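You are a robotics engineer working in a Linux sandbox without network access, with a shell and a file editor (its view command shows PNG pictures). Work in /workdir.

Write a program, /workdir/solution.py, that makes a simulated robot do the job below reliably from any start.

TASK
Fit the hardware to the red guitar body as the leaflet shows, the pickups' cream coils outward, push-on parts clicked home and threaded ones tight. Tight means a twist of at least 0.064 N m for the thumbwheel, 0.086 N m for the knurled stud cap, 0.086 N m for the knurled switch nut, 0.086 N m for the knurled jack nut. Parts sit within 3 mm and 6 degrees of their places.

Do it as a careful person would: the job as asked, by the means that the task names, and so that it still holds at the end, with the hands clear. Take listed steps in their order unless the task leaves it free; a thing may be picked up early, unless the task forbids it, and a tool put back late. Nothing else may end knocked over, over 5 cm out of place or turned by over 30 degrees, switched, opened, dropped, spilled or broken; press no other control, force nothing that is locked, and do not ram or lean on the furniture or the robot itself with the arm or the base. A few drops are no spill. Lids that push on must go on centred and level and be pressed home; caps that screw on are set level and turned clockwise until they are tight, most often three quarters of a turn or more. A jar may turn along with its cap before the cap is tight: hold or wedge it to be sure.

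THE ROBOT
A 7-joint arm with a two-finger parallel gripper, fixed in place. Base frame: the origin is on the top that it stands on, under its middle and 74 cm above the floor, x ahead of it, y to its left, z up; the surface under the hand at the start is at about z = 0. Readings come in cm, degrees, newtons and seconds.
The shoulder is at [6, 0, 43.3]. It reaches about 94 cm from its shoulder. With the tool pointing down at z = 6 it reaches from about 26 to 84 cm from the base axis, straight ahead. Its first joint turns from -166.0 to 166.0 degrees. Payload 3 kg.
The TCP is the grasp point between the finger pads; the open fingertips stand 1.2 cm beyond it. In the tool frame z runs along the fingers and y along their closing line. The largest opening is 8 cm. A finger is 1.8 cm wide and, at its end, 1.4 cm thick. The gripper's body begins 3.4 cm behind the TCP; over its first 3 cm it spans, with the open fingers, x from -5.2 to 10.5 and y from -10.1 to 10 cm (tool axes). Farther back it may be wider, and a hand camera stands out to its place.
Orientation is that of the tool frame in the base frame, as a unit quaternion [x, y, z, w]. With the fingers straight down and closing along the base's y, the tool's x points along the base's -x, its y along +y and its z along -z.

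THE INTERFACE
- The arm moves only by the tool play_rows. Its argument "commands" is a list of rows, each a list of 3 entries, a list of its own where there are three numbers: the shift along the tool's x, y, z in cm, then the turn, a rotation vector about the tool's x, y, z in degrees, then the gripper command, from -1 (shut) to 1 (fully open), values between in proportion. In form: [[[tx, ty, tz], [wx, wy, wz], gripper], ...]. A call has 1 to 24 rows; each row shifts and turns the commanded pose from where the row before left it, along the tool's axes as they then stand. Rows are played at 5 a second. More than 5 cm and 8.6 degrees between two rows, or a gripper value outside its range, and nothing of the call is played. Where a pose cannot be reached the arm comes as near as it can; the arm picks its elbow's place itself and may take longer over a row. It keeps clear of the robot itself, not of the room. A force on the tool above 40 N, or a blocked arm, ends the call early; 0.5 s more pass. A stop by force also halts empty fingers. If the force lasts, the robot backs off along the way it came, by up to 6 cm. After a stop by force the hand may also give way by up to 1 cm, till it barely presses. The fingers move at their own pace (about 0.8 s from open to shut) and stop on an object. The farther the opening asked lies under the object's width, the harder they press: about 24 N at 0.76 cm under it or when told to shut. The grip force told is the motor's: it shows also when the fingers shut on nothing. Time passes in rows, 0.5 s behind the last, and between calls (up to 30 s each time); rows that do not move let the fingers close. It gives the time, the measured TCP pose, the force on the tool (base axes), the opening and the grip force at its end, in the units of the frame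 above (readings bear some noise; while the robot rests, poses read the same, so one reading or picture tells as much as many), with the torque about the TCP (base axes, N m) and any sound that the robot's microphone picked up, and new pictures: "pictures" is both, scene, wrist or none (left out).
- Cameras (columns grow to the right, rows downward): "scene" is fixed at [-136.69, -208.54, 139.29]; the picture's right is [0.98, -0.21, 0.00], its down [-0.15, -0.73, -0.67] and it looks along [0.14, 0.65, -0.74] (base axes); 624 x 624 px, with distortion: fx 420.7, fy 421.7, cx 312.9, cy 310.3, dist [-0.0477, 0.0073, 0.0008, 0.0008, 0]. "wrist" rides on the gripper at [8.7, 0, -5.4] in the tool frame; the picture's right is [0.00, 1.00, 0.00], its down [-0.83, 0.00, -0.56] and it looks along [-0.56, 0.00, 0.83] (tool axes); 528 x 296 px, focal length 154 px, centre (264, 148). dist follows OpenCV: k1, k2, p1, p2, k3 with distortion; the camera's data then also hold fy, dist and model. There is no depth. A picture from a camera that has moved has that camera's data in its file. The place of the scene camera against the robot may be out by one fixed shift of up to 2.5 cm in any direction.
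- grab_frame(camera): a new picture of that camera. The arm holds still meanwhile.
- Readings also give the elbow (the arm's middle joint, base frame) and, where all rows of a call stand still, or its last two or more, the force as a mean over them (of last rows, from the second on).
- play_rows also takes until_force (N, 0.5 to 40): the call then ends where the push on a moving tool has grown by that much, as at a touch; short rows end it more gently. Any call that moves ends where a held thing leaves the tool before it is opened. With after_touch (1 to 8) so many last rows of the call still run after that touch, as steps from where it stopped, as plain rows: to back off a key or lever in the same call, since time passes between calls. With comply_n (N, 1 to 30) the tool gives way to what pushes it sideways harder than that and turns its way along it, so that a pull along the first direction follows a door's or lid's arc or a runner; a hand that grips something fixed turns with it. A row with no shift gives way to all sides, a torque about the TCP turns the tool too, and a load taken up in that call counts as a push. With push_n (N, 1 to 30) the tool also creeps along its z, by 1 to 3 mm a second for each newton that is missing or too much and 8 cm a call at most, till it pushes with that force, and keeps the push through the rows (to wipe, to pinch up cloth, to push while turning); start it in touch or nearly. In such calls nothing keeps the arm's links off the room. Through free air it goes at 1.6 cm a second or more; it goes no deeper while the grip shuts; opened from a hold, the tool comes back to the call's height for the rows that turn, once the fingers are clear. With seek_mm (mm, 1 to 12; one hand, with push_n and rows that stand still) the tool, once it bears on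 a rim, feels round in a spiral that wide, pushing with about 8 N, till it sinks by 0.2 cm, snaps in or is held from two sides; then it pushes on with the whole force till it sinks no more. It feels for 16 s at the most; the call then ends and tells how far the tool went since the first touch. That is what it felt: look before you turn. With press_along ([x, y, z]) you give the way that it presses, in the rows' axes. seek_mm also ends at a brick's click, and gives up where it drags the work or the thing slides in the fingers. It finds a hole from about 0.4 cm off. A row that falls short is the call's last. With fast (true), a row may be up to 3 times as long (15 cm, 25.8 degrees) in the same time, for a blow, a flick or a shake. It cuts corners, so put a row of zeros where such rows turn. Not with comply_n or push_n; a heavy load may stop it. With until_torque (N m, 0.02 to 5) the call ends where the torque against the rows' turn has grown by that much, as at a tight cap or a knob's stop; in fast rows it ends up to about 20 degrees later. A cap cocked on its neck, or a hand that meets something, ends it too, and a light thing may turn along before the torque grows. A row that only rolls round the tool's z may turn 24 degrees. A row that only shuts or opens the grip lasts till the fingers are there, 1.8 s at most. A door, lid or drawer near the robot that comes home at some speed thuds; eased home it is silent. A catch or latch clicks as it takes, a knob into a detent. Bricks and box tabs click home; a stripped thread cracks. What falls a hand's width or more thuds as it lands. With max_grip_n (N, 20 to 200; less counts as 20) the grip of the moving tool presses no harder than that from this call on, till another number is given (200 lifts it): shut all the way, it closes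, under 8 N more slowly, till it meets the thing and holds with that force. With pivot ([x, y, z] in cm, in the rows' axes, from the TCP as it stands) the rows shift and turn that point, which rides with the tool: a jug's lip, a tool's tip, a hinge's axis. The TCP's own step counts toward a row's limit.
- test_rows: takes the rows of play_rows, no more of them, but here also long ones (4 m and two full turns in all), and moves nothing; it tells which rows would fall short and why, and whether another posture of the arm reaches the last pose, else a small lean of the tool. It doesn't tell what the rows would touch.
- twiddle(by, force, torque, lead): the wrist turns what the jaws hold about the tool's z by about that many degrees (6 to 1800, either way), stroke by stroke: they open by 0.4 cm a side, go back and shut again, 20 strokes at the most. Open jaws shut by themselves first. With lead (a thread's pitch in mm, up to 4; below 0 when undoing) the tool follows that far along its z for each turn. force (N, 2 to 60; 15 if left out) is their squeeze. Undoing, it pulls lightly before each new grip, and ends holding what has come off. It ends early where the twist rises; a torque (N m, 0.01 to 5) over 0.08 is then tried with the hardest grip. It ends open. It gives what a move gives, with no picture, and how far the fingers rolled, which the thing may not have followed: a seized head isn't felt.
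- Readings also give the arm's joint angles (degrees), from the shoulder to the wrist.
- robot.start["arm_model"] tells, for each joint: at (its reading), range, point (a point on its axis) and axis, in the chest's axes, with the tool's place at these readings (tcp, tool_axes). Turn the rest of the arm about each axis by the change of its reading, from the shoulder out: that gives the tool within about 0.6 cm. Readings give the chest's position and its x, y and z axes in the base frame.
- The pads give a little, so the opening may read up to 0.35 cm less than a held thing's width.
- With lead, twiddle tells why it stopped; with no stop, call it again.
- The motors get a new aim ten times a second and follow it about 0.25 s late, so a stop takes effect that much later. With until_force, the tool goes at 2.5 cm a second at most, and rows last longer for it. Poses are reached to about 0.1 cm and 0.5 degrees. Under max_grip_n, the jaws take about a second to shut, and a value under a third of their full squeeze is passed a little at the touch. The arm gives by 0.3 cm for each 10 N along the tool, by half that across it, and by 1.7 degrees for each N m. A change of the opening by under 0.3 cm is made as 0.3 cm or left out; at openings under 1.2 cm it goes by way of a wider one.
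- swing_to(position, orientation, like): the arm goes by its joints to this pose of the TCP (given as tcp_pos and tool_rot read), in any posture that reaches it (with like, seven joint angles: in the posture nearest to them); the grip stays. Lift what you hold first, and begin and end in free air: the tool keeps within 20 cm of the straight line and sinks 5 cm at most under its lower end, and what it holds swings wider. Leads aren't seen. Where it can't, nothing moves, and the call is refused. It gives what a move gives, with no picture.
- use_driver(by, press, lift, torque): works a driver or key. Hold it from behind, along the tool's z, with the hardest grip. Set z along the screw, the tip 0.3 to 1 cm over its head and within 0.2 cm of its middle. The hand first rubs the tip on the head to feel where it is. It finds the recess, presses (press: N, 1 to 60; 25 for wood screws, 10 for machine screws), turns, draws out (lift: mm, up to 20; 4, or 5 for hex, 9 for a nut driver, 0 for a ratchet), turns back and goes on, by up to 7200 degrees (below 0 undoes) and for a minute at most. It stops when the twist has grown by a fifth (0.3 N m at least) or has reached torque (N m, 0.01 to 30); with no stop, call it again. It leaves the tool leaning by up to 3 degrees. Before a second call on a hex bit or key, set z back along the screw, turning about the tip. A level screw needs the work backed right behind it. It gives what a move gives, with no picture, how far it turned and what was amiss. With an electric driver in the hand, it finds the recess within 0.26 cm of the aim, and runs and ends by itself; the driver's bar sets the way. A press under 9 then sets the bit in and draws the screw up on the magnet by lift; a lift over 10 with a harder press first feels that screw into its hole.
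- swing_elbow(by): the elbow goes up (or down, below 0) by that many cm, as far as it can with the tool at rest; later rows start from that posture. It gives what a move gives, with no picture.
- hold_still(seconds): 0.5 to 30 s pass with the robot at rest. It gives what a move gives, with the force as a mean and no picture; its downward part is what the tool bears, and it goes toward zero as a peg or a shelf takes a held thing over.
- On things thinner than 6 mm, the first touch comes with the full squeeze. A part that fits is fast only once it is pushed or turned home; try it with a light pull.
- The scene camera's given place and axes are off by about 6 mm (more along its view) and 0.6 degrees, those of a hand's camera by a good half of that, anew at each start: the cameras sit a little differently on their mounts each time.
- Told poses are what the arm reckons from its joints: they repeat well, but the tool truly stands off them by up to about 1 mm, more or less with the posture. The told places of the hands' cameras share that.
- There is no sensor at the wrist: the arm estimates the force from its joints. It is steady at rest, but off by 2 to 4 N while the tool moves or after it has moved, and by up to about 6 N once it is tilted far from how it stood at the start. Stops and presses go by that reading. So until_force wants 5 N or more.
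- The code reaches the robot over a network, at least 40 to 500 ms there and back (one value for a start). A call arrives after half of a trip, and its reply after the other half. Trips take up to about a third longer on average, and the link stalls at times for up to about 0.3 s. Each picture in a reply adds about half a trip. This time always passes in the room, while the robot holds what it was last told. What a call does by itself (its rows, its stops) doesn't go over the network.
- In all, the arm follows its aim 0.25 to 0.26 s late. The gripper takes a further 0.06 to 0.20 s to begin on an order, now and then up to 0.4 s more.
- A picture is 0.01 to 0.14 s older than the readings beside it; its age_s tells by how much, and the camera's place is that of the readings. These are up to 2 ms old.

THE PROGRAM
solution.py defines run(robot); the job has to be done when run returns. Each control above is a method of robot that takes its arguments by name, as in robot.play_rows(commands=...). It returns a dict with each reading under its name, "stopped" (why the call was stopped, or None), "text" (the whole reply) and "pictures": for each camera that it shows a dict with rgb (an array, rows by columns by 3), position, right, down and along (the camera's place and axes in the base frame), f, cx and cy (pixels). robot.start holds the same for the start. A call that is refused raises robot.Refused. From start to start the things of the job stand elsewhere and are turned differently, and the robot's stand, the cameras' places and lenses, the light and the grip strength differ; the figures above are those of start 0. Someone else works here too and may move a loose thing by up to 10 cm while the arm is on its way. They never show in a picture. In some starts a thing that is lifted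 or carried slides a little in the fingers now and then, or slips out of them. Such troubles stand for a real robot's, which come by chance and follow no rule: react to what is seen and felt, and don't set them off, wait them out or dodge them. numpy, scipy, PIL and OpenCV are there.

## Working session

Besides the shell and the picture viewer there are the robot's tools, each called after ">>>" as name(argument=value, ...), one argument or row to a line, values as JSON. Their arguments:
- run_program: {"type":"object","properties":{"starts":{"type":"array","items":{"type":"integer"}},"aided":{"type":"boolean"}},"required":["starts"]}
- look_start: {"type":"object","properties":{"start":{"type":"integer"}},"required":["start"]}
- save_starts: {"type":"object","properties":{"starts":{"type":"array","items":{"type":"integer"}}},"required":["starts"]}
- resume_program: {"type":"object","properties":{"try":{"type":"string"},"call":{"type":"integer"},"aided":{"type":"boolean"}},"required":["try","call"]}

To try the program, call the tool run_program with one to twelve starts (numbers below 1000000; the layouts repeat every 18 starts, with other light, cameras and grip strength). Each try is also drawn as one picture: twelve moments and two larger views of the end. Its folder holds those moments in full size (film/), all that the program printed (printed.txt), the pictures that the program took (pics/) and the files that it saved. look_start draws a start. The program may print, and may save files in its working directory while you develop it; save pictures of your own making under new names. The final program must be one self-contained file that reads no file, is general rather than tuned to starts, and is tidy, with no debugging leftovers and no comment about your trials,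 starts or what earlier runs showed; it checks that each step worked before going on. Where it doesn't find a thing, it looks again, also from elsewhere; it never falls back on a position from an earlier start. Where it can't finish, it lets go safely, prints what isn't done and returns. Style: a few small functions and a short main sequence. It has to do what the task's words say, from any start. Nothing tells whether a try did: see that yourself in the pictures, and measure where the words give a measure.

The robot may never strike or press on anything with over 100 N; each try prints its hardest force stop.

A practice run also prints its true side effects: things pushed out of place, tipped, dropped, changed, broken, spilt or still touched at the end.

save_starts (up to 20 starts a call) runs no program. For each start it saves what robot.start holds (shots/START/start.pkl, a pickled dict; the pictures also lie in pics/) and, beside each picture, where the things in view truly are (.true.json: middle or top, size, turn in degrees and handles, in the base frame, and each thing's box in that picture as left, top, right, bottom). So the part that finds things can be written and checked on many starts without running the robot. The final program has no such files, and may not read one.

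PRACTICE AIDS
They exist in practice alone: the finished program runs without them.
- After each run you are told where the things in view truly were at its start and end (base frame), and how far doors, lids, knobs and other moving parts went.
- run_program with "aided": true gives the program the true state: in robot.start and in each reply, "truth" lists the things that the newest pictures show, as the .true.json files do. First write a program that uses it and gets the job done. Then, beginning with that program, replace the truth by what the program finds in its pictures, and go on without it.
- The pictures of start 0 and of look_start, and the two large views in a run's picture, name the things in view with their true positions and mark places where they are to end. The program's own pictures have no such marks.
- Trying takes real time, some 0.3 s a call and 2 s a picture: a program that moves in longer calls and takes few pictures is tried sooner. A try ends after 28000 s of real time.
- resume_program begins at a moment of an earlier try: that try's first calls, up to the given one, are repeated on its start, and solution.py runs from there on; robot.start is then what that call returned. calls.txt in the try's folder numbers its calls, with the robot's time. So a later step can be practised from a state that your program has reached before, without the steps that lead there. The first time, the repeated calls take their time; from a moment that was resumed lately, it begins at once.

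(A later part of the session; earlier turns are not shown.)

```bash
cd /workdir/dev; cat src/p3_vision.py src/p4_scene.py
```

```text
# ---------------------------------------------------------------- seeing

class View:
    """A picture of the hand's camera. `mount` corrects the place and the axes that the camera is told to have."""

    def __init__(self, picture, tool, opening):
        self.rgb, self.tool = picture["rgb"].astype(np.float32), tool
        self.focal, self.centre = picture["f"], np.array([picture["cx"], picture["cy"]]) - 0.5
        self.told = at(*picture["position"])
        self.told[:3, :3] = Rotation.from_matrix(np.c_[picture["right"], picture["down"], picture["along"]]).as_matrix()
        self.mount, self.colours = np.zeros(6), None
        self.free = np.zeros(self.rgb.shape[:2], np.float32)
        self.free[2:int(0.89 * len(self.free)), 2:-2] = 1
        for side, (near, far) in product((-1, 1), (((1.15, 1.6), (-.9, 1.9)), ((-.9, 1.9), (-3.4, 4.2)))):
            self.hide(apply(tool, [(x, side * (opening / 2 + y), z) for x in (-1.15, 1.15) for z, thick in (near, far)
                                   for y in (max(-.12, thick - 2.5), thick)]))
        for block in STAND.blocks:
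            self.hide(Kind("", [block]).points)

    @property
    def camera(self):
        return self.told @ motion(self.mount)

    def pixels(self, points, camera=None):
        local = apply(inv(self.camera if camera is None else camera), points)
        return local[..., :2] / np.maximum(local[..., 2:], 0.05) * self.focal + self.centre

    def cover(self, points):
        """The part of the picture that the hull of these points covers."""
        points, mask = points[apply(inv(self.camera), points)[:, 2] > 0.5], np.zeros_like(self.free)
        if len(points) > 2:
            cv2.fillConvexPoly(mask, cv2.convexHull(self.pixels(points).round().astype(np.int32)), 1)
        return mask

    def hide(self, points):
        self.free *= 1 - self.cover(points)

    def classify(self, grey):
        """Tell for each pixel how likely each colour is, given the table's colour."""
        tint = tints(self.rgb, grey)
        bare = (np.abs(tint) < (.45, .08, .1)).all(-1) & (self.free > 0)
        if bare.mean() > 0.1:
            tint[..., 0] -= np.median(tint[bare, 0])
        tint[..., 1:] = cv2.GaussianBlur(tint[..., 1:], (0, 0), 0.6)
        fits = np.stack([1 / (1 + (((tint - mean) / (.22, .08, .12)) ** 2).sum(-1) / 6) ** 4 for mean in TINTS])
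        fits /= fits.sum(0)
        level = np.ascontiguousarray(tint[..., 0])
        spot = np.clip((level - cv2.morphologyEx(cv2.blur(level, (2, 2)), cv2.MORPH_OPEN, np.ones((7, 7))) - .12) / .15, 0, 1)
        self.colours = np.float32([*fits, 1 - fits[TABLE] - fits[BLACK], fits[BRASS] + fits[CREAM] + fits[CHROME],
                                   fits[CHROME] + fits[TABLE] * spot])


def tints(rgb, grey):
    return ((np.log(rgb + 8) - np.log(grey + 8)) @ np.array([(1 / 3, 1, 0), (1 / 3, -1, 1), (1 / 3, 0, -1)])).astype(np.float32)


def table_colour(views):
    pixels = np.vstack([cv2.blur(view.rgb, (5, 5))[view.free > 0][::7] for view in views])
    level = pixels.mean(1)
    return np.median(pixels[(np.ptp(pixels, axis=1) < 0.25 * level) & (level > 30) & (level < 125)], axis=0)


def sample(image, pixels):
    shape = pixels.shape[:-1]
    pixels = pixels.reshape(-1, shape[-1], 2).astype(np.float32)
    return cv2.remap(image, pixels, None, cv2.INTER_LINEAR).reshape(shape + image.shape[2:])


def blend(views, points, colours):
    """How likely the colours are at these points, and how well the points are seen; near, steep views count most."""
    total, weights = np.zeros((len(colours),) + points.shape[:-1]), np.zeros(points.shape[:-1])
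    for view in views:
        pixels, rays = view.pixels(points), view.camera[:3, 3] - points
        weight = sample(view.free, pixels) * (30 * rays[..., 2] / (rays ** 2).sum(-1)) ** 4
        total += [weight * sample(view.colours[colour], pixels) for colour in colours]
        weights += weight
    return total / (weights + 1e-4), weights


@lru_cache(None)
def pattern(kind, step):
    """For each colour on a thing's top, points with weights: positive on that colour, negative around it."""
    rim = np.vstack([block.rim() for block in kind.blocks])
    reach = np.ceil((np.abs(rim).max(0) + 5 * step + .6) / step)
    xy = lattice(*(np.arange(-n, n + 1) * step for n in reach))
    paint, level = np.full(xy.shape[:2], -1), np.full(xy.shape[:2], kind.blocks[0].top)
    for block in kind.blocks:
        inside = block.outside(xy) < 0
        paint[inside], level[inside] = -1 if block.colour is None else block.colour, block.top
    layers = {}
    for colour in set(paint.flat) - {-1}:
        own = paint == colour
        around = ~own & (cv2.distanceTransform(np.uint8(~own), cv2.DIST_L2, 5) * step < .45 + 2 * step)
        layers[colour] = raised(xy, level)[own | around], (own / own.sum() - around / around.sum())[own | around]
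    return layers


def grain(kind):
    """Spacing at which a thing is searched for."""
    return 0.5 if np.abs(kind.blocks[0].rim()).max() > 8.2 else 0.2


def search(views, kind, low, high, height, allowed):
    """The best matches of a thing that stands at this height within a rectangle, as (score, pose), best first."""
    step, layers = grain(kind), pattern(kind, grain(kind) / 2)
    xy = lattice(*(np.arange(a, b, step) for a, b in zip(low, high)))
    if not xy.size:
        return []
    top = np.mean([np.average(points[:, 2], weights=weights > 0) for points, weights in layers.values()])
    maps, seen = blend(views, raised(xy, height + top), list(layers))
    seen = np.float32(seen > .01)
    maps = [np.where(seen, image, cv2.blur(image * seen, (25, 25)) / (cv2.blur(seen, (25, 25)) + 1e-3)) for image in maps]
    reach = int(max(norm(points[:, :2], axis=1).max() for points, _ in layers.values()) / step) + 2
    edges = (np.arange(-reach, reach + 2) - .5) * step
    best, yaws = np.zeros(seen.shape), np.zeros(seen.shape)
    for yaw in np.arange(0, kind.period, 15 if kind.period == 15 else np.clip(200 // reach, 3, 15)):
        score = 0
        for image, (points, weights) in zip(maps, layers.values()):
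            kernel = np.histogram2d(*apply(at(yaw=yaw + .1), points)[:, :2].T + 1e-3, edges, weights=weights)[0]
            score = score + cv2.filter2D(np.float32(image), -1, kernel, borderType=cv2.BORDER_CONSTANT) / len(layers)
        yaws[score > best], best = yaw, np.maximum(best, score)
    peaks = (best == cv2.dilate(best, np.ones((7, 7)))) & (best * cv2.dilate(seen, np.ones((9, 9))) > 0.1)
    if peaks.any():
        peaks[peaks] = allowed(xy[peaks])
    return sorted(((best[i, j], at(*xy[i, j], height, yaws[i, j])) for i, j in np.argwhere(peaks)), key=lambda hit: -hit[0])[:40]


def silhouette_likeness(views, hull, colour):
    """How much more of a colour there is just inside the silhouette of a convex shape than just outside it."""
    sums = np.zeros((2, 2))
    for view in views:
        shape, brush = view.cover(hull), np.ones((7, 7))
        for side, band in enumerate((shape - cv2.erode(shape, brush), cv2.dilate(shape, brush) - shape)):
            sums[side] += (band * view.free * view.colours[colour]).sum(), (band * view.free).sum()
    return sums[:, 0] / (sums[:, 1] + 3) @ (1, -1)


def likeness(views, kind, pose):
    """How well the pictures show this thing at this pose: near 1 for a perfect match, near 0 for none."""
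    if kind.hull is not None:
        return silhouette_likeness(views, apply(pose, kind.hull), kind.blocks[0].colour)
    scores = []
    for colour, (points, weights) in pattern(kind, grain(kind) / 2).items():
        (shown,), seen = blend(views, apply(pose, points), [colour])
        own, around = ((sign * weights > 0) & (seen > 1e-3) for sign in (1, -1))
        scores.append(shown[own].mean() - shown[around].mean() if own.sum() > 4 and around.sum() > 4 else 0)
    return np.mean(scores)


def outlines(kind, eye):
    """Edges of a thing seen from `eye`, all in its own frame: points, tangents, the colour inside and weights."""
    if kind.hull is not None:
        ahead = unit(kind.hull.mean(0) - eye)
        across = unit(np.cross(ahead, (.6, .8, 0)))
        flat = unit(kind.hull - eye) @ np.c_[across, np.cross(across, ahead)]
        order = cv2.convexHull(np.float32(flat * 100), returnPoints=False).ravel()
        loop = evenly(kind.hull[np.r_[order, order[0]]], 40)
        yield loop, unit(np.roll(loop, -1, 0) - np.roll(loop, 1, 0)), kind.blocks[0].colour, np.ones(len(loop))
        return
    for block in kind.blocks:
        rim = raised(block.rim(), block.top)[::-1 if block.colour is None else 1]
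        tangents = unit(np.roll(rim, -1, 0) - np.roll(rim, 1, 0))
        facing = (np.cross(tangents, (0, 0, 1)) * unit(eye - rim)).sum(1)
        weights = np.where(facing * (block.top - block.bottom) > .05, .25, 1.0)
        for other in kind.blocks:
            if other is not block and other.colour is not None and other.top > block.top:
                for z in (other.bottom, other.top):
                    sight = rim + (eye - rim) * (max(z, block.top) - block.top) / (eye[2] - block.top)
                    weights[other.outside(sight[:, :2]) < .06] = 0
            elif other is not block and other.colour is None and block.colour is not None:
                weights[other.outside(rim[:, :2]) < .3] = 0
        yield rim, tangents, kind.blocks[0].colour if block.colour is None else block.colour, weights


def edges_in(view, kind, pose, reach):
    """Look `reach` pixels to either side of each edge of the model for the edge in the picture."""
    found, steps = [], np.arange(-reach - 2, reach + 2.01, .25)
    for points, tangents, colour, weights in outlines(kind, apply(inv(pose), view.camera[:3, 3])):
        pixels = view.pixels(apply(pose, points))
        along = unit(view.pixels(apply(pose, points + .01 * tangents)) - pixels + 1e-9)
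        normals = along[:, ::-1] * (-1, 1)
        lines = pixels[:, None] + normals[:, None] * steps[:, None]
        profile = sum(sample(view.rgb, lines + k * along[:, None]) for k in (-.7, 0, .7)) / 3
        slope = norm(gaussian_filter1d(profile, 2.4, axis=1, order=1), axis=-1) * 4
        own = sample(view.colours[colour], lines)
        peak = (slope >= np.roll(slope, 1, 1)) & (slope >= np.roll(slope, -1, 1))
        merit = peak * np.sqrt(slope) * (np.maximum(np.roll(own, 5, 1) - np.roll(own, -5, 1), 0) + .05)
        best = 8 + np.argmax((merit * np.exp(-(steps / reach) ** 2))[:, 8:-8], axis=1)
        rows = np.arange(len(points))
        before, here, after = (slope[rows, best + k] for k in (-1, 0, 1))
        offsets = steps[best] + .25 * np.clip((before - after) / (2 * (before - 2 * here + after) - 1e-6), -1, 1)
        seen = (weights > 0) & (sample(view.free, lines)[:, 4:-4].min(1) > .99)
        seen &= apply(inv(view.camera) @ pose, points)[:, 2] > 1
        strength = weights * peak[rows, best] * np.clip(here / 8, 0, 1)
        found.append(np.c_[points, pixels + normals * offsets[:, None], normals, strength, weights][seen])
    return np.vstack(found)


Fit = namedtuple("Fit", "pose mount support")
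# How far a pose may be off, along and about the three axes.
FLAT, ASLANT = (1, 1, 0, 0, 0, 15), (1, 1, 1, 10, 10, 15)
PINCHED, CARRIED = (.3, .05, 0, 0, 0, 1), (.03, .03, .5, 0, 6, 1)
MOUNT_PLAY = (.3, .3, .3, .4, .4, .4)


def fit(views, kind, pose, freedom=FLAT, reach=6.0, frame=None, mount_freedom=(0,) * 6):
    """Move a thing's model, with the given freedom in `frame`, until its edges lie on those in the pictures."""
    freedom, frame = np.r_[freedom, mount_freedom].astype(float), pose if frame is None else frame
    freedom[5] *= kind.period > 15
    free, state, mount = np.flatnonzero(freedom), np.zeros(12), views[0].mount

    def moved(state):
        return frame @ motion(state) @ inv(frame) @ pose

    def misfit(state, edges):
        return np.concatenate([
            ((view.pixels(apply(moved(state), seen[:, :3]), view.told @ motion(mount + state[6:])) - seen[:, 3:5])
             * seen[:, 5:7]).sum(1) for view, seen in zip(views, edges)])

    for span in np.geomspace(reach, 1.5, 4):
        edges = [edges_in(view, kind, moved(state), span) for view in views]
        strength = np.concatenate([seen[:, 7] for seen in edges])
        for _ in range(4):
            errors = misfit(state, edges)
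            slopes = np.stack([(misfit(state + 1e-3 * np.eye(12)[k], edges) - errors) / 1e-3 for k in free], 1)
            weights = strength / (1 + (errors / (span / 3)) ** 2) ** 2
            stiffness = slopes.T @ (slopes * weights[:, None]) + np.diag(freedom[free] ** -2)
            state[free] -= np.linalg.solve(stiffness, slopes.T @ (weights * errors) + state[free] / freedom[free] ** 2)
        for view in views:
            view.mount = mount + state[6:]
    return Fit(moved(state), mount + state[6:], weights.sum() / (sum(seen[:, 8].sum() for seen in edges) + 3))


def fit_silhouette(views, hull, pose):
    """Move a small orange shape over the table until it parts the pictures best into inside and outside: (misfit, pose)."""
    patches = []
    for view in views:
        pixels = view.pixels(apply(pose, hull).mean(0)).round() + lattice(*[np.arange(-14, 15)] * 2).reshape(1, -1, 2)
        pixels = pixels[:, sample(view.free, pixels)[0] > .5]
        if pixels.size > 600:
            patches.append((view, pixels[0], np.log(sample(view.rgb, pixels)[0] + 8) @ (150, 0, -50)))

    def misfit(state):
        errors = [np.zeros(1)]
        for view, pixels, shown in patches:
            rim = view.pixels(apply(pose @ at(*state[:2], 0, 50 * state[2]), hull))
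            rim = rim[cv2.convexHull(np.float32(rim), returnPoints=False).ravel()]
            outward = unit(np.roll(rim, -1, 0) - rim + 1e-9)[:, ::-1] * (1, -1)
            inside = expit((state[3] - ((pixels[:, None] - rim) * outward).sum(-1).max(1)) / .35)[:, None]
            shading = np.c_[np.ones(len(pixels)), pixels - pixels.mean(0)]
            basis = np.c_[shading * inside, shading * (1 - inside)]
            errors.append(shown - basis @ np.linalg.lstsq(basis, shown, rcond=None)[0])
        return np.concatenate(errors)

    result = least_squares(misfit, np.zeros(4), loss="soft_l1", f_scale=8, max_nfev=25)
    return result.cost, pose @ at(*result.x[:2], 0, 50 * result.x[2])


def best_fit(views, kind, poses, **options):
    return max((fit(views, kind, pose, **options) for pose in poses),
               key=lambda result: result.support + likeness(views, kind, result.pose))


# ---------------------------------------------------------------- what lies where

FIELD = (-45, -90), (95, 90)  # corners of the rectangle that the arm can look at


def distance(things, points, steep=1.0):
    """Distance of each point from the nearest of the things, up to 4 cm; heights count `steep` times."""
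    nearest, low, high = np.full(len(points), 4.0), points.min(0) - 4, points.max(0) + 4
    for thing in things:
        origin, reach = thing.pose[:3, 3], (thing.kind.radius, thing.kind.radius, thing.kind.height + 2)
        if (origin + reach < low).any() or (origin - reach > high).any():
            continue
        local = apply(inv(thing.pose), points)
        for block in thing.kind.solids:
            rise = np.maximum(block.bottom - local[:, 2], local[:, 2] - block.top) * steep
            close = rise < nearest
            if close.any():
                nearest[close] = np.minimum(nearest[close], np.maximum(block.outside(local[close, :2]), rise[close]))
    return nearest


def beside(thing, xy):
    """Distance of places from a thing's outline, seen from above."""
    local = apply(inv(thing.pose), raised(xy, 0))[..., :2]
    return np.min([block.outside(local) for block in thing.kind.solids], axis=0)


def corners(thing):
    return apply(thing.pose, thing.kind.points)


def share_out(kinds, hits):
    """One thing for each of the kinds, each at a place of its own, from (score, thing) matches."""
    places = []
    for score, thing in sorted(hits, key=lambda hit: -hit[0]):
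        rivals = next((place for first, place in places if beside(first, thing.pose[:2, 3]) < .4), None)
        if rivals is None:
            places.append((thing, rivals := {}))
        rivals.setdefault(thing.kind, (score, thing))
    scores = np.array([[place.get(kind, [0])[0] for _, place in places] for kind in kinds]).reshape(len(kinds), len(places))
    return [places[j][1][kinds[i]][1] for i, j in zip(*linear_sum_assignment(-scores)) if scores[i, j] > .15]


class Scene:
    """The places of the table, the body, the leaflet, the boards and the parts."""

    def __init__(self):
        self.table = self.body = self.leaflet = None
        self.boards, self.loose, self.pegs, self.steps_done = [], [], [], []
        self.dead_ends = []  # poses of the hand at which it failed to take a part

    def fitted(self):
        return [Thing(kind, self.body.pose @ seat @ kind.upend) for kind, seat in self.steps_done]

    def obstacles(self, but=None):
        fixed = [Thing(STAND, at()), self.body, self.body and Thing(FITTINGS, self.body.pose), self.leaflet]
        return [thing for thing in fixed + self.boards + self.pegs + self.loose + self.fitted() if thing not in (None, but)]

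    def shade(self, view):
        """Leave out of a view what the leaflet hides."""
        if self.leaflet:
            view.hide(corners(self.leaflet))
        return view

    def find_furniture(self, views):
        xy = lattice(*(np.arange(a, b, .5) for a, b in zip(*FIELD)))
        (bare,), _ = blend(views, raised(xy, 0), [TABLE])
        _, patches = cv2.connectedComponents(cv2.erode(np.uint8(bare > .7), np.ones((5, 5))))
        near = patches[(norm(xy, axis=-1) < 45) & (patches > 0)]
        middle, (long, wide), yaw = cv2.minAreaRect(np.float32(xy[np.isin(patches, np.flatnonzero(np.bincount(near) > 200))]))
        self.table = self.table or Thing(Kind("table", [Block(0, 0, long / 2 + 1, wide / 2 + 1, 0, -9, 0, TABLE)]), at(*middle, 0, yaw))
        hits = search(views, BODY, *FIELD, 0, lambda xy: beside(self.table, xy) < -7)
        if not hits or hits[0][0] < .4:
            raise Trouble("the guitar body is not in sight")
        self.body = Thing(BODY, fit(views, BODY, hits[0][1], mount_freedom=MOUNT_PLAY).pose)

        def inland(xy):
            return (beside(self.table, xy) < -7) & (beside(self.body, xy) > 7)

        for score, pose in search(views, LEAFLET_FOOT, *FIELD, 0, inland)[:1]:
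            away = (pose[:2, 3] - self.body.pose[:2, 3]) @ pose[:2, 1] > 0
            feet = [pose @ at(yaw=0 if away else 180) @ at(x, -7) for x in range(-10, 11, 2)]
            self.leaflet = Thing(LEAFLET, best_fit(views, LEAFLET, feet, reach=10).pose)
        for view in views:
            self.shade(view)
        self.boards = []
        for score, pose in search(views, BOARD, *FIELD, 0, inland):
            if score > .3 and all(beside(board, pose[:2, 3]) > 5 for board in self.boards):
                self.boards.append(Thing(BOARD, best_fit(views, BOARD, (pose, pose @ at(yaw=90))).pose))

    def matches(self, views, kind, low, high, others):
        """Matches of a part within a rectangle, on the table, the boards and the body, but clear of `others`."""
        supports = [(self.table, 0), *product(self.boards, (BOARD_TOP, PEG_TOP)[:1 + kind.pegged]), (self.body, BODY_TOP)]
        taken = others + self.fitted() + [Thing(FITTINGS, self.body.pose)] + [self.leaflet] * bool(self.leaflet)
        hits = []
        for support, height in supports:
            def allowed(xy):
                covered = [beside(other, xy) < 0 for other, level in supports if level > height and other is not support]
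                return ((beside(support, xy) < (0 if height else -3)) & ~np.any(covered, 0)
                        & (beside(Thing(STAND, at()), xy) > -2) & (distance(taken, raised(xy, 1), 0) > .4))

            outline, rim = corners(support)[:, :2], kind.radius + 2
            hits += search(views, kind, np.maximum(outline.min(0) - rim, low), np.minimum(outline.max(0) + rim, high), height, allowed)
        return sorted(hits, key=lambda hit: -hit[0])

    def find_parts(self, views, wanted):
        """Find the wanted parts: the large ones first, then the small ones, sharing their matches out between them."""
        self.loose = []
        for group in SEARCH_ORDER:
            kinds = [kind for kind in wanted if kind in group]
            self.loose += share_out(kinds, [(score + .15 * (pose[2, 3] == PEG_TOP), Thing(kind, pose)) for kind in dict.fromkeys(kinds)
                                            for score, pose in self.matches(views, kind, *FIELD, self.loose)])
        dbg(*[f"\nfound {t.kind.name} {t.pose[:3, 3]} {likeness(views, t.kind, t.pose):.2f} {where(t.kind, t.pose)}" for t in self.loose])

    def find_again(self, views, thing):
        """Find a part in close views, at or near the place where it was; tell whether it was found."""
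        kind, place, reach = thing.kind, thing.pose[:3, 3], thing.kind.radius + 11

        def merit(result):
            return result.support + likeness(views, kind, result.pose) + .3 * (norm((result.pose[:3, 3] - place) * (1, 1, 3)) < 1)

        hits = self.matches(views, kind, place[:2] - reach, place[:2] + reach, [other for other in self.loose if other is not thing])
        result = max((fit(views, kind, pose) for pose in [thing.pose] + [pose for _, pose in hits[:3]]), key=merit)
        dbg("again", kind.name, len(views), round(merit(result), 2), "support", round(result.support, 2), "moved", result.pose[:3, 3] - place, off(kind, result.pose))
        if len(views) > 2:  # from several sides it also shows if the part lies on top of something
            aslant = best_fit(views, kind, [at(z=z) @ result.pose for z in (-1, 0, 1)], freedom=ASLANT)
            dbg("aslant", round(merit(aslant), 2), "support", round(aslant.support, 2), aslant.pose[:3, 3], aslant.pose[:3, 2], off(kind, aslant.pose))
            result = aslant if aslant.support > result.support + .1 else result
        if merit(result) < .72:
            return False
        pose = result.pose
        if kind is TIP:  # its two ends look much alike
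            ends = [fit_silhouette(views, kind.hull, pose @ spin) for spin in spins(180)]
            _, pose = min(ends, key=lambda end: end[0] * (1 - .05 * end[1][:3, 0] @ thing.pose[:3, 0]))
            dbg("ends", [(round(c), round(heading(p[:2, 0]))) for c, p in ends], round(heading(thing.pose[:2, 0])), off(kind, pose))
        thing.pose = pose
        return True

    def follow_body(self, view, seat):
        """Correct the body's pose, as it matters at one seat, from a close view; tell whether the body was there."""
        for thing in self.fitted():
            view.hide(corners(thing))
        frame, play = self.body.pose @ seat, (.5, .5, .1, .15, .15, 2)
        result = fit([view], BODY, self.body.pose, play, frame=frame)
        if result.support < .35:
            nearby = [frame @ at(x, y, 0, yaw) @ inv(frame) @ self.body.pose
                      for x, y, yaw in product((-1, 0, 1), (-1, 0, 1), range(-15, 16, 5))]
            result = fit([view], BODY, best_fit([view], BODY, nearby, frame=frame).pose, play, frame=frame)
        pose = at(*(result.pose @ seat)[:2, 3], 0, heading(result.pose[:2, 0])) @ at(*-seat[:2, 3])
        dbg("body", (pose @ seat - self.body.pose @ seat)[:2, 3], (inv(self.body.pose) @ result.pose @ seat - seat)[2, 3].round(2), rotation_vector(inv(self.body.pose) @ result.pose), "support", round(result.support, 2))
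        if result.support > .3:
            self.body.pose = pose
        return result.support > .3
```

```bash
cd /workdir/dev; cat S.py t4.py t25.py build.py; ls; ls ../
```

```text
from util import *
import time
for f in sorted(glob.glob('/workdir/dev/src/p[0-9]*.py')): exec(compile(open(f).read(),f,'exec'))
def dbg(*a): pass
def off(*a): return ''
where=off
TRUTH=json.load(open('/workdir/dev/truth.json'))
NAMES={'thumbwheel':WHEEL,'tailpiece':TAILPIECE,'knurled stud cap':CAP,'saddle bridge':BRIDGE,'pickup':PICKUP,'pickup ring':RING,'switch disc':DISC,'knurled switch nut':SWITCH_NUT,'switch tip':TIP,'jack plate':JACK_PLATE,'knurled jack nut':JACK_NUT,'control plate':CONTROL_PLATE,'tone knob':CREAM_KNOB,'volume knob':BLACK_KNOB,'guitar body':BODY,'parts board':BOARD,'leaflet':LEAFLET}
def tpose(t):
    k=NAMES[t['name']]
    if k is TIP: return at(*t['centre'][:2],round(t['centre'][2]-.5,1),t['yaw']+90)
    if k is LEAFLET: return at(*t['centre'][:2],0,t['yaw'])@at(0,-9.65)
    return at(*t['centre'][:2],t['foot_top_z'][0],t['yaw'])
def mkview(l):
    T=np.eye(4);T[:3,:3]=l['R'];T[:3,3]=l['tcp'];return View(l['pic'],T,l.get('width',8))
def err(k,a,b):
    d=inv(b)@a;return np.r_[a[:2,3]-b[:2,3],0 if k.period==15 else wrap(heading(d[:2,0]),k.period)]
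BYNAME={k.name:k for k in NAMES.values()}
def scene(s):
    d=pickle.load(open('/workdir/dev/scenes.pkl','rb'))[s];sc=Scene()
    sc.table=Thing(Kind('table',[Block(*d['table'][0])]),d['table'][1]);sc.body=Thing(BODY,d['body']);sc.leaflet=Thing(LEAFLET,d['leaflet'])
    sc.boards=[Thing(BOARD,p) for p in d['boards']];sc.loose=[Thing(BYNAME[n],p) for n,p in d['loose']];return sc
def crop(l,P,half=30,z=4):
    v=mkview(l);v.mount=l['mount'] if l.get('mount') is not None else np.zeros(6);u=v.pixels(np.array(P,float))
    M=np.float32([[z,0,half*z-u[0]*z],[0,z,half*z-u[1]*z]]);return cv2.warpAffine(l['pic']['rgb'],M,(2*half*z,2*half*z),flags=cv2.INTER_CUBIC)
def runs(pat): return sorted(os.path.basename(d) for d in glob.glob(f'/workdir/runs/{pat}*'))
def load(run): return pickle.load(open((glob.glob(f'/workdir/runs/{run}/log.pkl') or glob.glob(f'/workdir/runs/{run}*/log.pkl'))[0],'rb'))
def states(run): return pickle.load(open(f'/workdir/runs/{run}/states.pkl','rb'))
from S import *
import sys,os
WHEN=int(os.environ.get("WHEN",0))
def ang(T): return (round(wrap(heading(-T[:2,0]))),round(np.degrees(np.arccos(-T[2,2]))))
for s in map(int,sys.argv[1:]):
    sc=scene(s);moved=False;t0=time.time();out=[];q=np.array([0,20,0,130,0,30,0.]);pose=links(q)[2]
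    def go(way,load=None):
        global q,pose
        pts=np.vstack([PALM,fingers(way.opening)]+([] if load is None else [load]))
        try:
            a,l,b=route(sc,pose,q,way.hover,way.joints,pts)
            if a[-1][2,3]>20: out.append(f'   high route {a[-1][:3,3]} {b[0][:3,3]}')
        except Trouble as e: out.append(f'   NO ROUTE {pose[:3,3]} {way.hover[:3,3]}')
        q,pose=nearest_posture(way.hover,way.joints),way.hover
    for kind,seat in STEPS:
        b=place_for_body(sc,()) if len(sc.steps_done)==6 and not moved else None
        if b is not None and b is not sc.body.pose: out.append(f'move body {(inv(sc.body.pose)@b)[:2,3]} {err(BODY,b,sc.body.pose)[2]:.0f}');sc.body.pose=b
        for it in range(3):
            try: p=plan_step(sc,[t for t in sc.loose if t.kind is kind],seat)
            except Trouble as e:
                out.append(f'FAIL {e}')
                if moved or len(sc.steps_done)>6: break
                moved=True;b=place_for_body(sc,[t for t in sc.loose if t.kind is kind]);out.append(f'early move body {(inv(sc.body.pose)@b)[:2,3]} {err(BODY,b,sc.body.pose)[2]:.0f}');sc.body.pose=b;continue
            if p.cost>10 or not p.final or kind is CONTROL_PLATE: out.append(f'{kind.name} cost {p.cost:.1f} final {p.final} at {p.thing.pose[:2,3]} grip {p.grip.pose[:3,3]} aside {p.grip.aside:.1f} take {ang(p.take.contact)} {p.take.cost:.1f} play {p.take.opening-p.grip.width:.1f} place {p.place.contact[:3,3]} {ang(p.place.contact)} {p.place.cost:.1f} play {p.place.opening-p.grip.width:.1f}')
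            go(p.take);sc.loose.remove(p.thing)
            if p.thing.pose[2,3]>1.5: sc.pegs.append(p.thing)
            go(p.place,apply(inv(p.grip.pose),kind.points))
            if p.final: break
            sc.loose.append(Thing(kind,p.place.contact@inv(p.grip.pose)))
        if kind.turns:
            z={WHEEL:5.6,CAP:7.25}.get(kind,5.65)
            w=best(way_to(sc,sc.body.pose@at(*seat[:2,3],z)@sp@pointing_down(),2*kind.radius,sweep=125,plays=(.85,)) for sp in spins(15))
            if not w or w.cost>5: out.append(f'twiddle {kind.name} {w and round(w.cost,1)}')
        sc.steps_done.append((kind,seat))
    print('==',s,round(time.time()-t0),'s');print('\n'.join('  '+o for o in out),flush=True)
from S import *
np.set_printoptions(precision=2,suppress=True,linewidth=200)
for r in runs('035')+runs('038')+runs('039'):
    L=load(r)
    for i,l in enumerate(L):
        if l['load'] and l['load'][0]=='switch tip' and l['by'][-1]=='aim' and r>'036':
            m=L[max(k for k in range(i) if L[k]['by'][-1]=='take')]
            t=[t['tilt'] for t in l['truth'] if t['name']=='switch tip']
            v=mkview(m);v.mount=m['mount'];P=v.tool@m['load'][1]
            across=np.linspace(-.9,.9,37);xs=np.arange(-1.1,1,.2)
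            pts=apply(P,lattice(xs,across,(.47,))[:,:,0]);c=np.log(sample(v.rgb,v.pixels(pts))+8);o=c[...,0]-c[...,2]
            o=np.clip(o-np.median(o[:,[0,1,2,-3,-2,-1]])-.15,0,.35)
            print(r,t,(o*across).sum(1)/(o.sum(1)+1e-6),(o.sum(1)*.05/.35).round(1))
"""build.py [final] [stop=N] [resume=RUN:STEP] [extra=FILE]"""
import sys,glob,re,pickle
opt=dict((a.split('=')+[1])[:2] for a in sys.argv[1:])
s=''.join(open(f).read() for f in sorted(glob.glob('/workdir/dev/src/p[0-9]*.py')))
if 'final' in opt:
    s=re.sub(r'^( *)if not dbg_resume\(fitter\):\n((?:\1    .*\n)+)',lambda m:re.sub(r'^    ','',m[2],flags=re.M),s,flags=re.M)
    s=re.sub(r'^ *dbg\w*\(.*\n','',s,flags=re.M)
    assert 'dbg' not in s
else:
    state=None
    if 'resume' in opt:
        run,step=opt['resume'].split(':');d=glob.glob(f'/workdir/runs/{run}*')[0];state=pickle.load(open(d+'/states.pkl','rb'))[int(step)];print('resume',d.split('/')[-1],'call',state['calls'])
    s+=f"\n\nSTOP_AT, NEG, RESUME = {opt.get('stop',99)}, {'neg' in opt}, {state!r}\n"
    if 'extra' in opt: s+=open(opt['extra']).read()
    s+=open('/workdir/dev/src/dev_hooks.py').read()
compile(s,'solution','exec');open('/workdir/solution.py','w').write(s);print(s.count('\n'),'lines')
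E.pkl
S.py
base0.py
base1.py
base2.py
bodyortho.npy
build.py
e.py
ed.py
f.sh
fit.py
kin.py
lay.py
layouts.py
leaf.py
leaf2.py
m1.py
m2.py
m3.py
m4.py
map.py
mksurveys.py
scenes.pkl
show.sh
src
src_c8
surveys.pkl
t.py
t10.py
t11.py
t12.py
t13.py
t14.py
t15.py
t16.py
t17.py
t18.py
t19.py
t2.py
t20.py
t21.py
t22.py
t23.py
t24.py
t25.py
t3.py
t4.py
t5.py
t6.py
t7.py
t8.py
t9.py
truth.json
util.py
x008.npy
x1.py
x_swing.py
dev
pics
runs
shots
solution.py
start0
```

```bash
cd /workdir/dev; cat t24.py; python t24.py 036 037 038 039 2>&1 | cut -c1-220 | head -90
```

```text
from S import *
import re,sys
ims=[]
for r in [r for p in sys.argv[1:] for r in runs(p)]:
    L=load(r);txt=open(f'/workdir/runs/{r}/dbg.txt').read()
    end=[(t['centre'][2],t['tilt']) for l in L if l['step']>12 for t in l['truth'] if t['name']=='switch tip']
    lines=txt.split('\n')
    for i,x in enumerate(lines):
        if x.startswith('touch switch tip'):
            pre=[y for y in lines[i-9:i] if y.startswith(('held 3','body'))]
            post=[y for y in lines[i:i+14] if y.startswith(('touch','sought','pressed','click','TROUBLE'))]
            print(r,end[-1:],'|',' '.join(re.sub(r'\s+',' ',p) for p in pre)[:190]);print('      ',re.sub(r'\s+',' ',';'.join(post)).replace('switch tip True False','')[:170])
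038_start1 [(6.3, 1)] | held 3 [-0.03 0. 0.01] [ 0. -1.39 -0. ] support 0.49 | off [-0.05 0.12] foot 0.83 yaw 103.6 tilt 4 body [ 0.02 -0.04] 0.02 [ 0. -0.03 0.09] support 0.62
       touch  [0.03 0.09 0.22];pressed 0 [ 0.05 0.04 -0.12];click touch [0. 0.03 0.58];click 14.0 1 [ 0.07 -0.07 0.01]
038_start10 [(6.3, 0)] | held 3 [ 0. 0. -0.09] [0. 0.24 0. ] support 0.52 | off [0.03 0.04] foot 0.86 yaw 73.9 tilt 7 body [ 0.01 -0.06] -0.02 [-0.04 0.06 -0.12] support 0.52
       touch  [ 0.08 -0.03 0.3 ];sought [-0.08 0.05 -0.14];pressed 1 [-0.08 0.06 -0.62];click touch [-0.04 -0.02 0.03];click 14.0 1 [ 0.03 0.01 -0.03]
038_start11 [(6.3, 0)] | held 3 [-0.01 -0. -0.01] [-0. -0.82 -0. ] support 0.44  body [ 0.02 -0.03] -0.01 [-0.01 -0.05 0.13] support 0.64
       touch  [ 0.02 -0.01 0.29];sought [-0.13 0.23 -0.09];pressed 0 [-0.11 0.23 -0.19];click touch [-0.01 -0.02 0.52]
038_start12 [] | held 3 [-0.01 -0. -0.09] [-0. -0.77 -0.01] support 0.33 | off [-0.09 0.17] foot 0.92 yaw 95.2 tilt 5 body [ 0.15 -0. ] 0.02 [0.02 0.02 0.27] support 0.58
       touch  [ 0. -0.04 0.25];pressed 0 [ 0.03 -0.04 0.04];click touch [-0. 0.01 -0.42];TROUBLE the switch tip does not click home
038_start12 [] | held 3 [ 0. 0. -0.04] [0.02 0.18 0.03] support 0.32 | off [-0.03 0.17] foot 0.88 yaw -82.6 tilt 6 body [0.09 0.08] 0.0 [0.02 0.01 0.04] support 0.61
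       touch  [-0.03 -0. 0.24];pressed 1 [ 0.01 0.03 -0.59];click touch [ 0. -0.01 -0.06];click 14.0 1 [ 0.04 -0. -0.11]
038_start4 [] | held 3 [-0.02 -0. -0.01] [-0. -0.82 -0. ] support 0.54 | off [-0.14 0.1 ] foot 0.91 yaw 72.7 tilt 4 body [0.02 0.01] 0.02 [ 0.01 -0. 0.08] support 0.67
       touch  [-0. -0.01 0.18];pressed 1 [ 0.01 0.03 -0.52];click touch [-0. 0.07 0.05];click 14.0 1 [ 0.02 -0.01 -0.02]
039_start18 [(6.3, 0)] | held 3 [-0.02 -0.01 0.26] [-0.07 -0.95 -0.09] support 0.24  body [ 0.03 -0.06] -0.01 [ 0.02 -0.03 0. ] support 0.62
       touch  [0.06 0.04 0.24];pressed 1 [ 0.05 0.02 -0.46];click touch [0.08 0.03 0. ];click 14.0 1 [ 0.1 0.09 -0.06]
039_start25 [] | held 3 [ 0.01 0. -0.14] [0. 0.59 0. ] support 0.56 | off [-0.02 -0.01] foot 0.75 yaw 80.2 tilt 2 body [0.02 0. ] -0.01 [-0. 0.02 -0.15] support 0.62
       touch  [ 0.01 -0.03 0.42];sought [ 0.03 -0.12 -0.42];click touch [ 0.09 -0.02 -0.01];click 14.0 1 [ 0.09 -0.07 -0.05]
039_start27 [] | held 3 [ 0. -0.01 -0.05] [-0.11 0.04 -0.15] support 0.47 | off [-0.08 0.07] foot 0.76 yaw -78.2 tilt 0 body [ 0.13 -0.02] -0.01 [-0.03 -0.08 0.2 ] support 0.5
       touch  [-0.03 0.05 0.63];sought [-0.28 -0.22 0.18];pressed 1 [-0.28 -0.2 -0.3 ];click touch [0.02 0.01 0.02]
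039_start32 [] | held 3 [-0.01 -0. -0.02] [-0. -0.79 -0.01] support 0.39 | off [0.01 0.06] foot 0.81 yaw -27.1 tilt 2 body [ 0.16 -0.01] -0.03 [ 0.04 -0.15 -0.05] support 0.38
       touch  [ 0.06 -0.02 0.47];sought [-0.26 -0.13 0.14];pressed 0 [-0.21 -0.15 0.11];click touch [0.09 0.11 0.33]
```

```bash
cd /workdir/dev; python t25.py
```

```text
038_start1 [4] [ 0.    0.1   0.1   0.06  0.05  0.04  0.03  0.02  0.02  0.01 -0.01] [0.  0.7 0.9 0.9 0.9 0.9 0.9 0.8 0.9 0.8 0.5]
038_start10 [7] [ 0.   -0.11 -0.11 -0.02  0.01 -0.    0.01  0.02  0.01  0.02  0.02] [0.  0.7 0.9 0.8 0.8 0.9 0.9 0.8 0.8 0.8 0.2]
038_start11 [] [0.   0.08 0.03 0.05 0.04 0.06 0.04 0.04 0.02 0.01 0.  ] [0.  0.5 0.9 0.9 1.  1.1 0.9 0.9 0.9 0.8 0.5]
038_start12 [5] [ 0.   -0.1  -0.08 -0.05 -0.02 -0.05 -0.05 -0.1  -0.07 -0.02  0.  ] [0.  0.6 0.8 0.8 0.7 0.9 0.9 0.9 0.8 0.7 0. ]
038_start12 [6] [ 0.   -0.12 -0.1  -0.06 -0.02 -0.04 -0.05 -0.07 -0.08 -0.05 -0.06] [0.  0.5 0.8 0.8 0.8 0.8 0.9 0.9 0.8 0.8 0.2]
038_start4 [4] [ 0.   -0.08 -0.06 -0.06  0.01  0.02  0.02  0.01  0.01  0.03  0.  ] [0.  0.7 0.9 0.9 0.8 0.8 0.9 0.9 0.9 0.8 0. ]
039_start18 [] [ 0.   -0.16 -0.05 -0.02 -0.02 -0.03  0.    0.03  0.05  0.04  0.05] [0.  0.1 0.9 0.9 0.9 0.9 0.8 0.8 0.8 0.8 0.7]
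039_start25 [2] [ 0.   -0.04 -0.04 -0.04 -0.04 -0.03 -0.02 -0.01 -0.01 -0.02  0.  ] [0.  0.8 0.9 0.9 0.8 0.8 0.8 0.9 0.9 0.8 0. ]
039_start27 [0] [ 0.    0.05 -0.   -0.01 -0.01  0.03  0.03  0.03  0.02  0.01  0.  ] [0.  0.2 0.8 0.9 0.9 0.9 0.8 0.9 0.8 0.7 0. ]
039_start32 [0] [ 0.    0.02  0.05  0.03  0.03  0.04  0.03  0.01  0.03  0.04 -0.05] [0.  0.4 0.9 0.9 0.9 0.9 0.9 0.8 0.8 0.8 0.1]
039_start32 [15] [-0.19 -0.26 -0.22 -0.11 -0.05 -0.05 -0.03 -0.02 -0.01 -0.02  0.  ] [0.3 0.9 1.  0.9 0.8 0.9 0.9 0.8 0.7 0.4 0. ]
039_start32 [2] [ 0.   -0.15 -0.08 -0.07 -0.07 -0.08 -0.06 -0.03 -0.02 -0.04 -0.05] [0.  0.4 0.8 0.9 0.9 0.9 0.8 0.8 0.8 0.8 0.4]
```

```bash
cd /workdir/dev; cp -r src src_c9; cat ed.py t17.py t18.py mksurveys.py; cat ../runs/03[5-9]*/dbg.txt | grep '^again' | python -c "
import sys,re,collections,numpy as np
D=collections.defaultdict(list)
for l in sys.stdin:
    m=re.match(r'again (.*?) (\d+) ([-\d.]+) support ([-\d.]+) moved .*\| off \[(.*?)\]',l)
    if m:
        o=np.hypot(*map(float,m[5].split()));D[m[1]].append((int(m[2]),float(m[3]),float(m[4]),o))
for k,v in D.items():
    v=np.array(v);g=v[v[:,3]<.4];print(k,len(g),'merit',np.percentile(g[:,1],[0,2,10,50]).round(2),'support',np.percentile(g[:,2],[0,2,10,50]).round(2),'BAD',[tuple(x.round(2)) for x in v[(v[:,3]>=.4)&(v[:,1]>.6)]][:6])
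" | sed 's/np.float64//g'
```

```text
def sub(f,*pairs):
    p=f'/workdir/dev/src/{f}.py' if not f.endswith('.py') else f; s=open(p).read()
    for a,b in zip(pairs[::2],pairs[1::2]):
        assert s.count(a)==1,(s.count(a),a); s=s.replace(a,b)
    open(p,'w').write(s)
def cut(f,a,b,new):
    p=f'/workdir/dev/src/{f}.py'; s=open(p).read(); i=s.index(a); j=s.index(b,i) if b else len(s)
    open(p,'w').write(s[:i]+new+s[j:])
# furniture on all logged surveys
from S import *
import sys
SV=pickle.load(open('surveys.pkl','rb'))
part=int(sys.argv[1])
for n,((r,i),d) in enumerate(SV.items()):
    if n%2!=part or len(d['pics'])<12: continue
    s=int(r.split('start')[1])%18;T=scene(s)
    V=[mkview(l) for l in d['pics'][:12]]
    g=table_colour(V);sc=Scene();t0=time.time()
    for v in V: v.classify(g)
    try: sc.find_furniture(V)
    except Trouble as t: print(r,i,t);continue
    e=inv(T.leaflet.pose)@sc.leaflet.pose
    print(r,i,d['step'],round(time.time()-t0),'boards',len(sc.boards),len(T.boards),'leaf',e[:2,3],round(heading(e[:2,0]),1),flush=True)
# whole survey on all logged surveys
from S import *
import sys
SV=pickle.load(open('surveys.pkl','rb'))
part=int(sys.argv[1]);pat=sys.argv[2] if len(sys.argv)>2 else ''
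for n,((r,i),d) in enumerate(SV.items()):
    if n%2!=part or not 12<len(d['pics'])<26 or pat not in r: continue
    V=[mkview(l) for l in d['pics']]
    g=table_colour(V[:12]);sc=Scene();t0=time.time();sc.steps_done=STEPS[:d['step']]
    for v in V: v.classify(g);v.mount=d['mount'] if d['mount'] is not None else np.zeros(6)
    sc.find_furniture(V[:12])
    for v in V[12:]: v.mount=V[0].mount;sc.shade(v)
    sc.find_parts(V,[k for k,_ in STEPS[d['step']:]])
    bad=[(t.kind.name,t.pose[:3,3].round(1)) for t in sc.loose if min([norm(t.pose[:2,3]-u['centre'][:2]) for u in d['truth'] if NAMES.get(u['name']) is t.kind],default=9)>.8]
    print(r,i,d['step'],round(time.time()-t0),'missing',20-d['step']-len(sc.loose),bad,flush=True)
# collects every logged survey: views + truth (nearest in time) -> surveys.pkl
from S import *
import sys
out={}
for r in sum([runs(p) for p in sys.argv[1:]],[]):
    L=load(r);i=0;st=states(r);grey=np.array(list(st.values())[0]['grey'],'f4') if st else None
    while i<len(L):
        if 'survey' in L[i]['by']:
            j=i
            while j<len(L) and 'survey' in L[j]['by']: j+=1
            tr={}
            for l in L[i:j]:
                for t in l['truth']: tr[t['name'],round(t['centre'][0]),round(t['centre'][1])]=t
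            out[r,i]=dict(pics=L[i:j],truth=list(tr.values()),step=L[i]['step'],grey=grey,mount=L[i]['mount']);i=j
        else: i+=1
pickle.dump(out,open('surveys.pkl','wb'));print(len(out),[(k[0][9:],k[1],v['step'],len(v['pics'])) for k,v in out.items()])
thumbwheel 48 merit [1.44 1.45 1.51 1.61] support [0.4  0.43 0.48 0.56] BAD []
tailpiece 26 merit [1.12 1.12 1.13 1.26] support [0.27 0.29 0.32 0.41] BAD []
stud cap 50 merit [0.79 0.79 1.04 1.51] support [0.33 0.34 0.42 0.54] BAD [((1.0), (0.8), (0.36), (13.86))]
bridge 21 merit [0.9  0.92 1.27 1.49] support [0.43 0.43 0.44 0.72] BAD []
pickup 57 merit [1.08 1.23 1.34 1.53] support [0.43 0.44 0.51 0.64] BAD []
pickup ring 40 merit [1.33 1.34 1.36 1.46] support [0.49 0.51 0.55 0.6 ] BAD []
switch disc 18 merit [1.64 1.66 1.7  1.76] support [0.57 0.59 0.63 0.68] BAD []
switch nut 18 merit [1.37 1.41 1.57 1.67] support [0.6  0.61 0.63 0.7 ] BAD []
switch tip 56 merit [0.98 1.   1.12 1.33] support [0.29 0.33 0.37 0.53] BAD []
jack plate 16 merit [1.62 1.64 1.68 1.72] support [0.49 0.5  0.54 0.57] BAD []
jack nut 14 merit [1.31 1.32 1.34 1.46] support [0.41 0.41 0.41 0.54] BAD []
control plate 16 merit [1.4  1.42 1.48 1.61] support [0.53 0.53 0.55 0.66] BAD []
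cream knob 34 merit [1.25 1.26 1.48 1.6 ] support [0.49 0.5  0.51 0.64] BAD []
black knob 39 merit [0.94 1.04 1.21 1.33] support [0.35 0.37 0.41 0.49] BAD []
```

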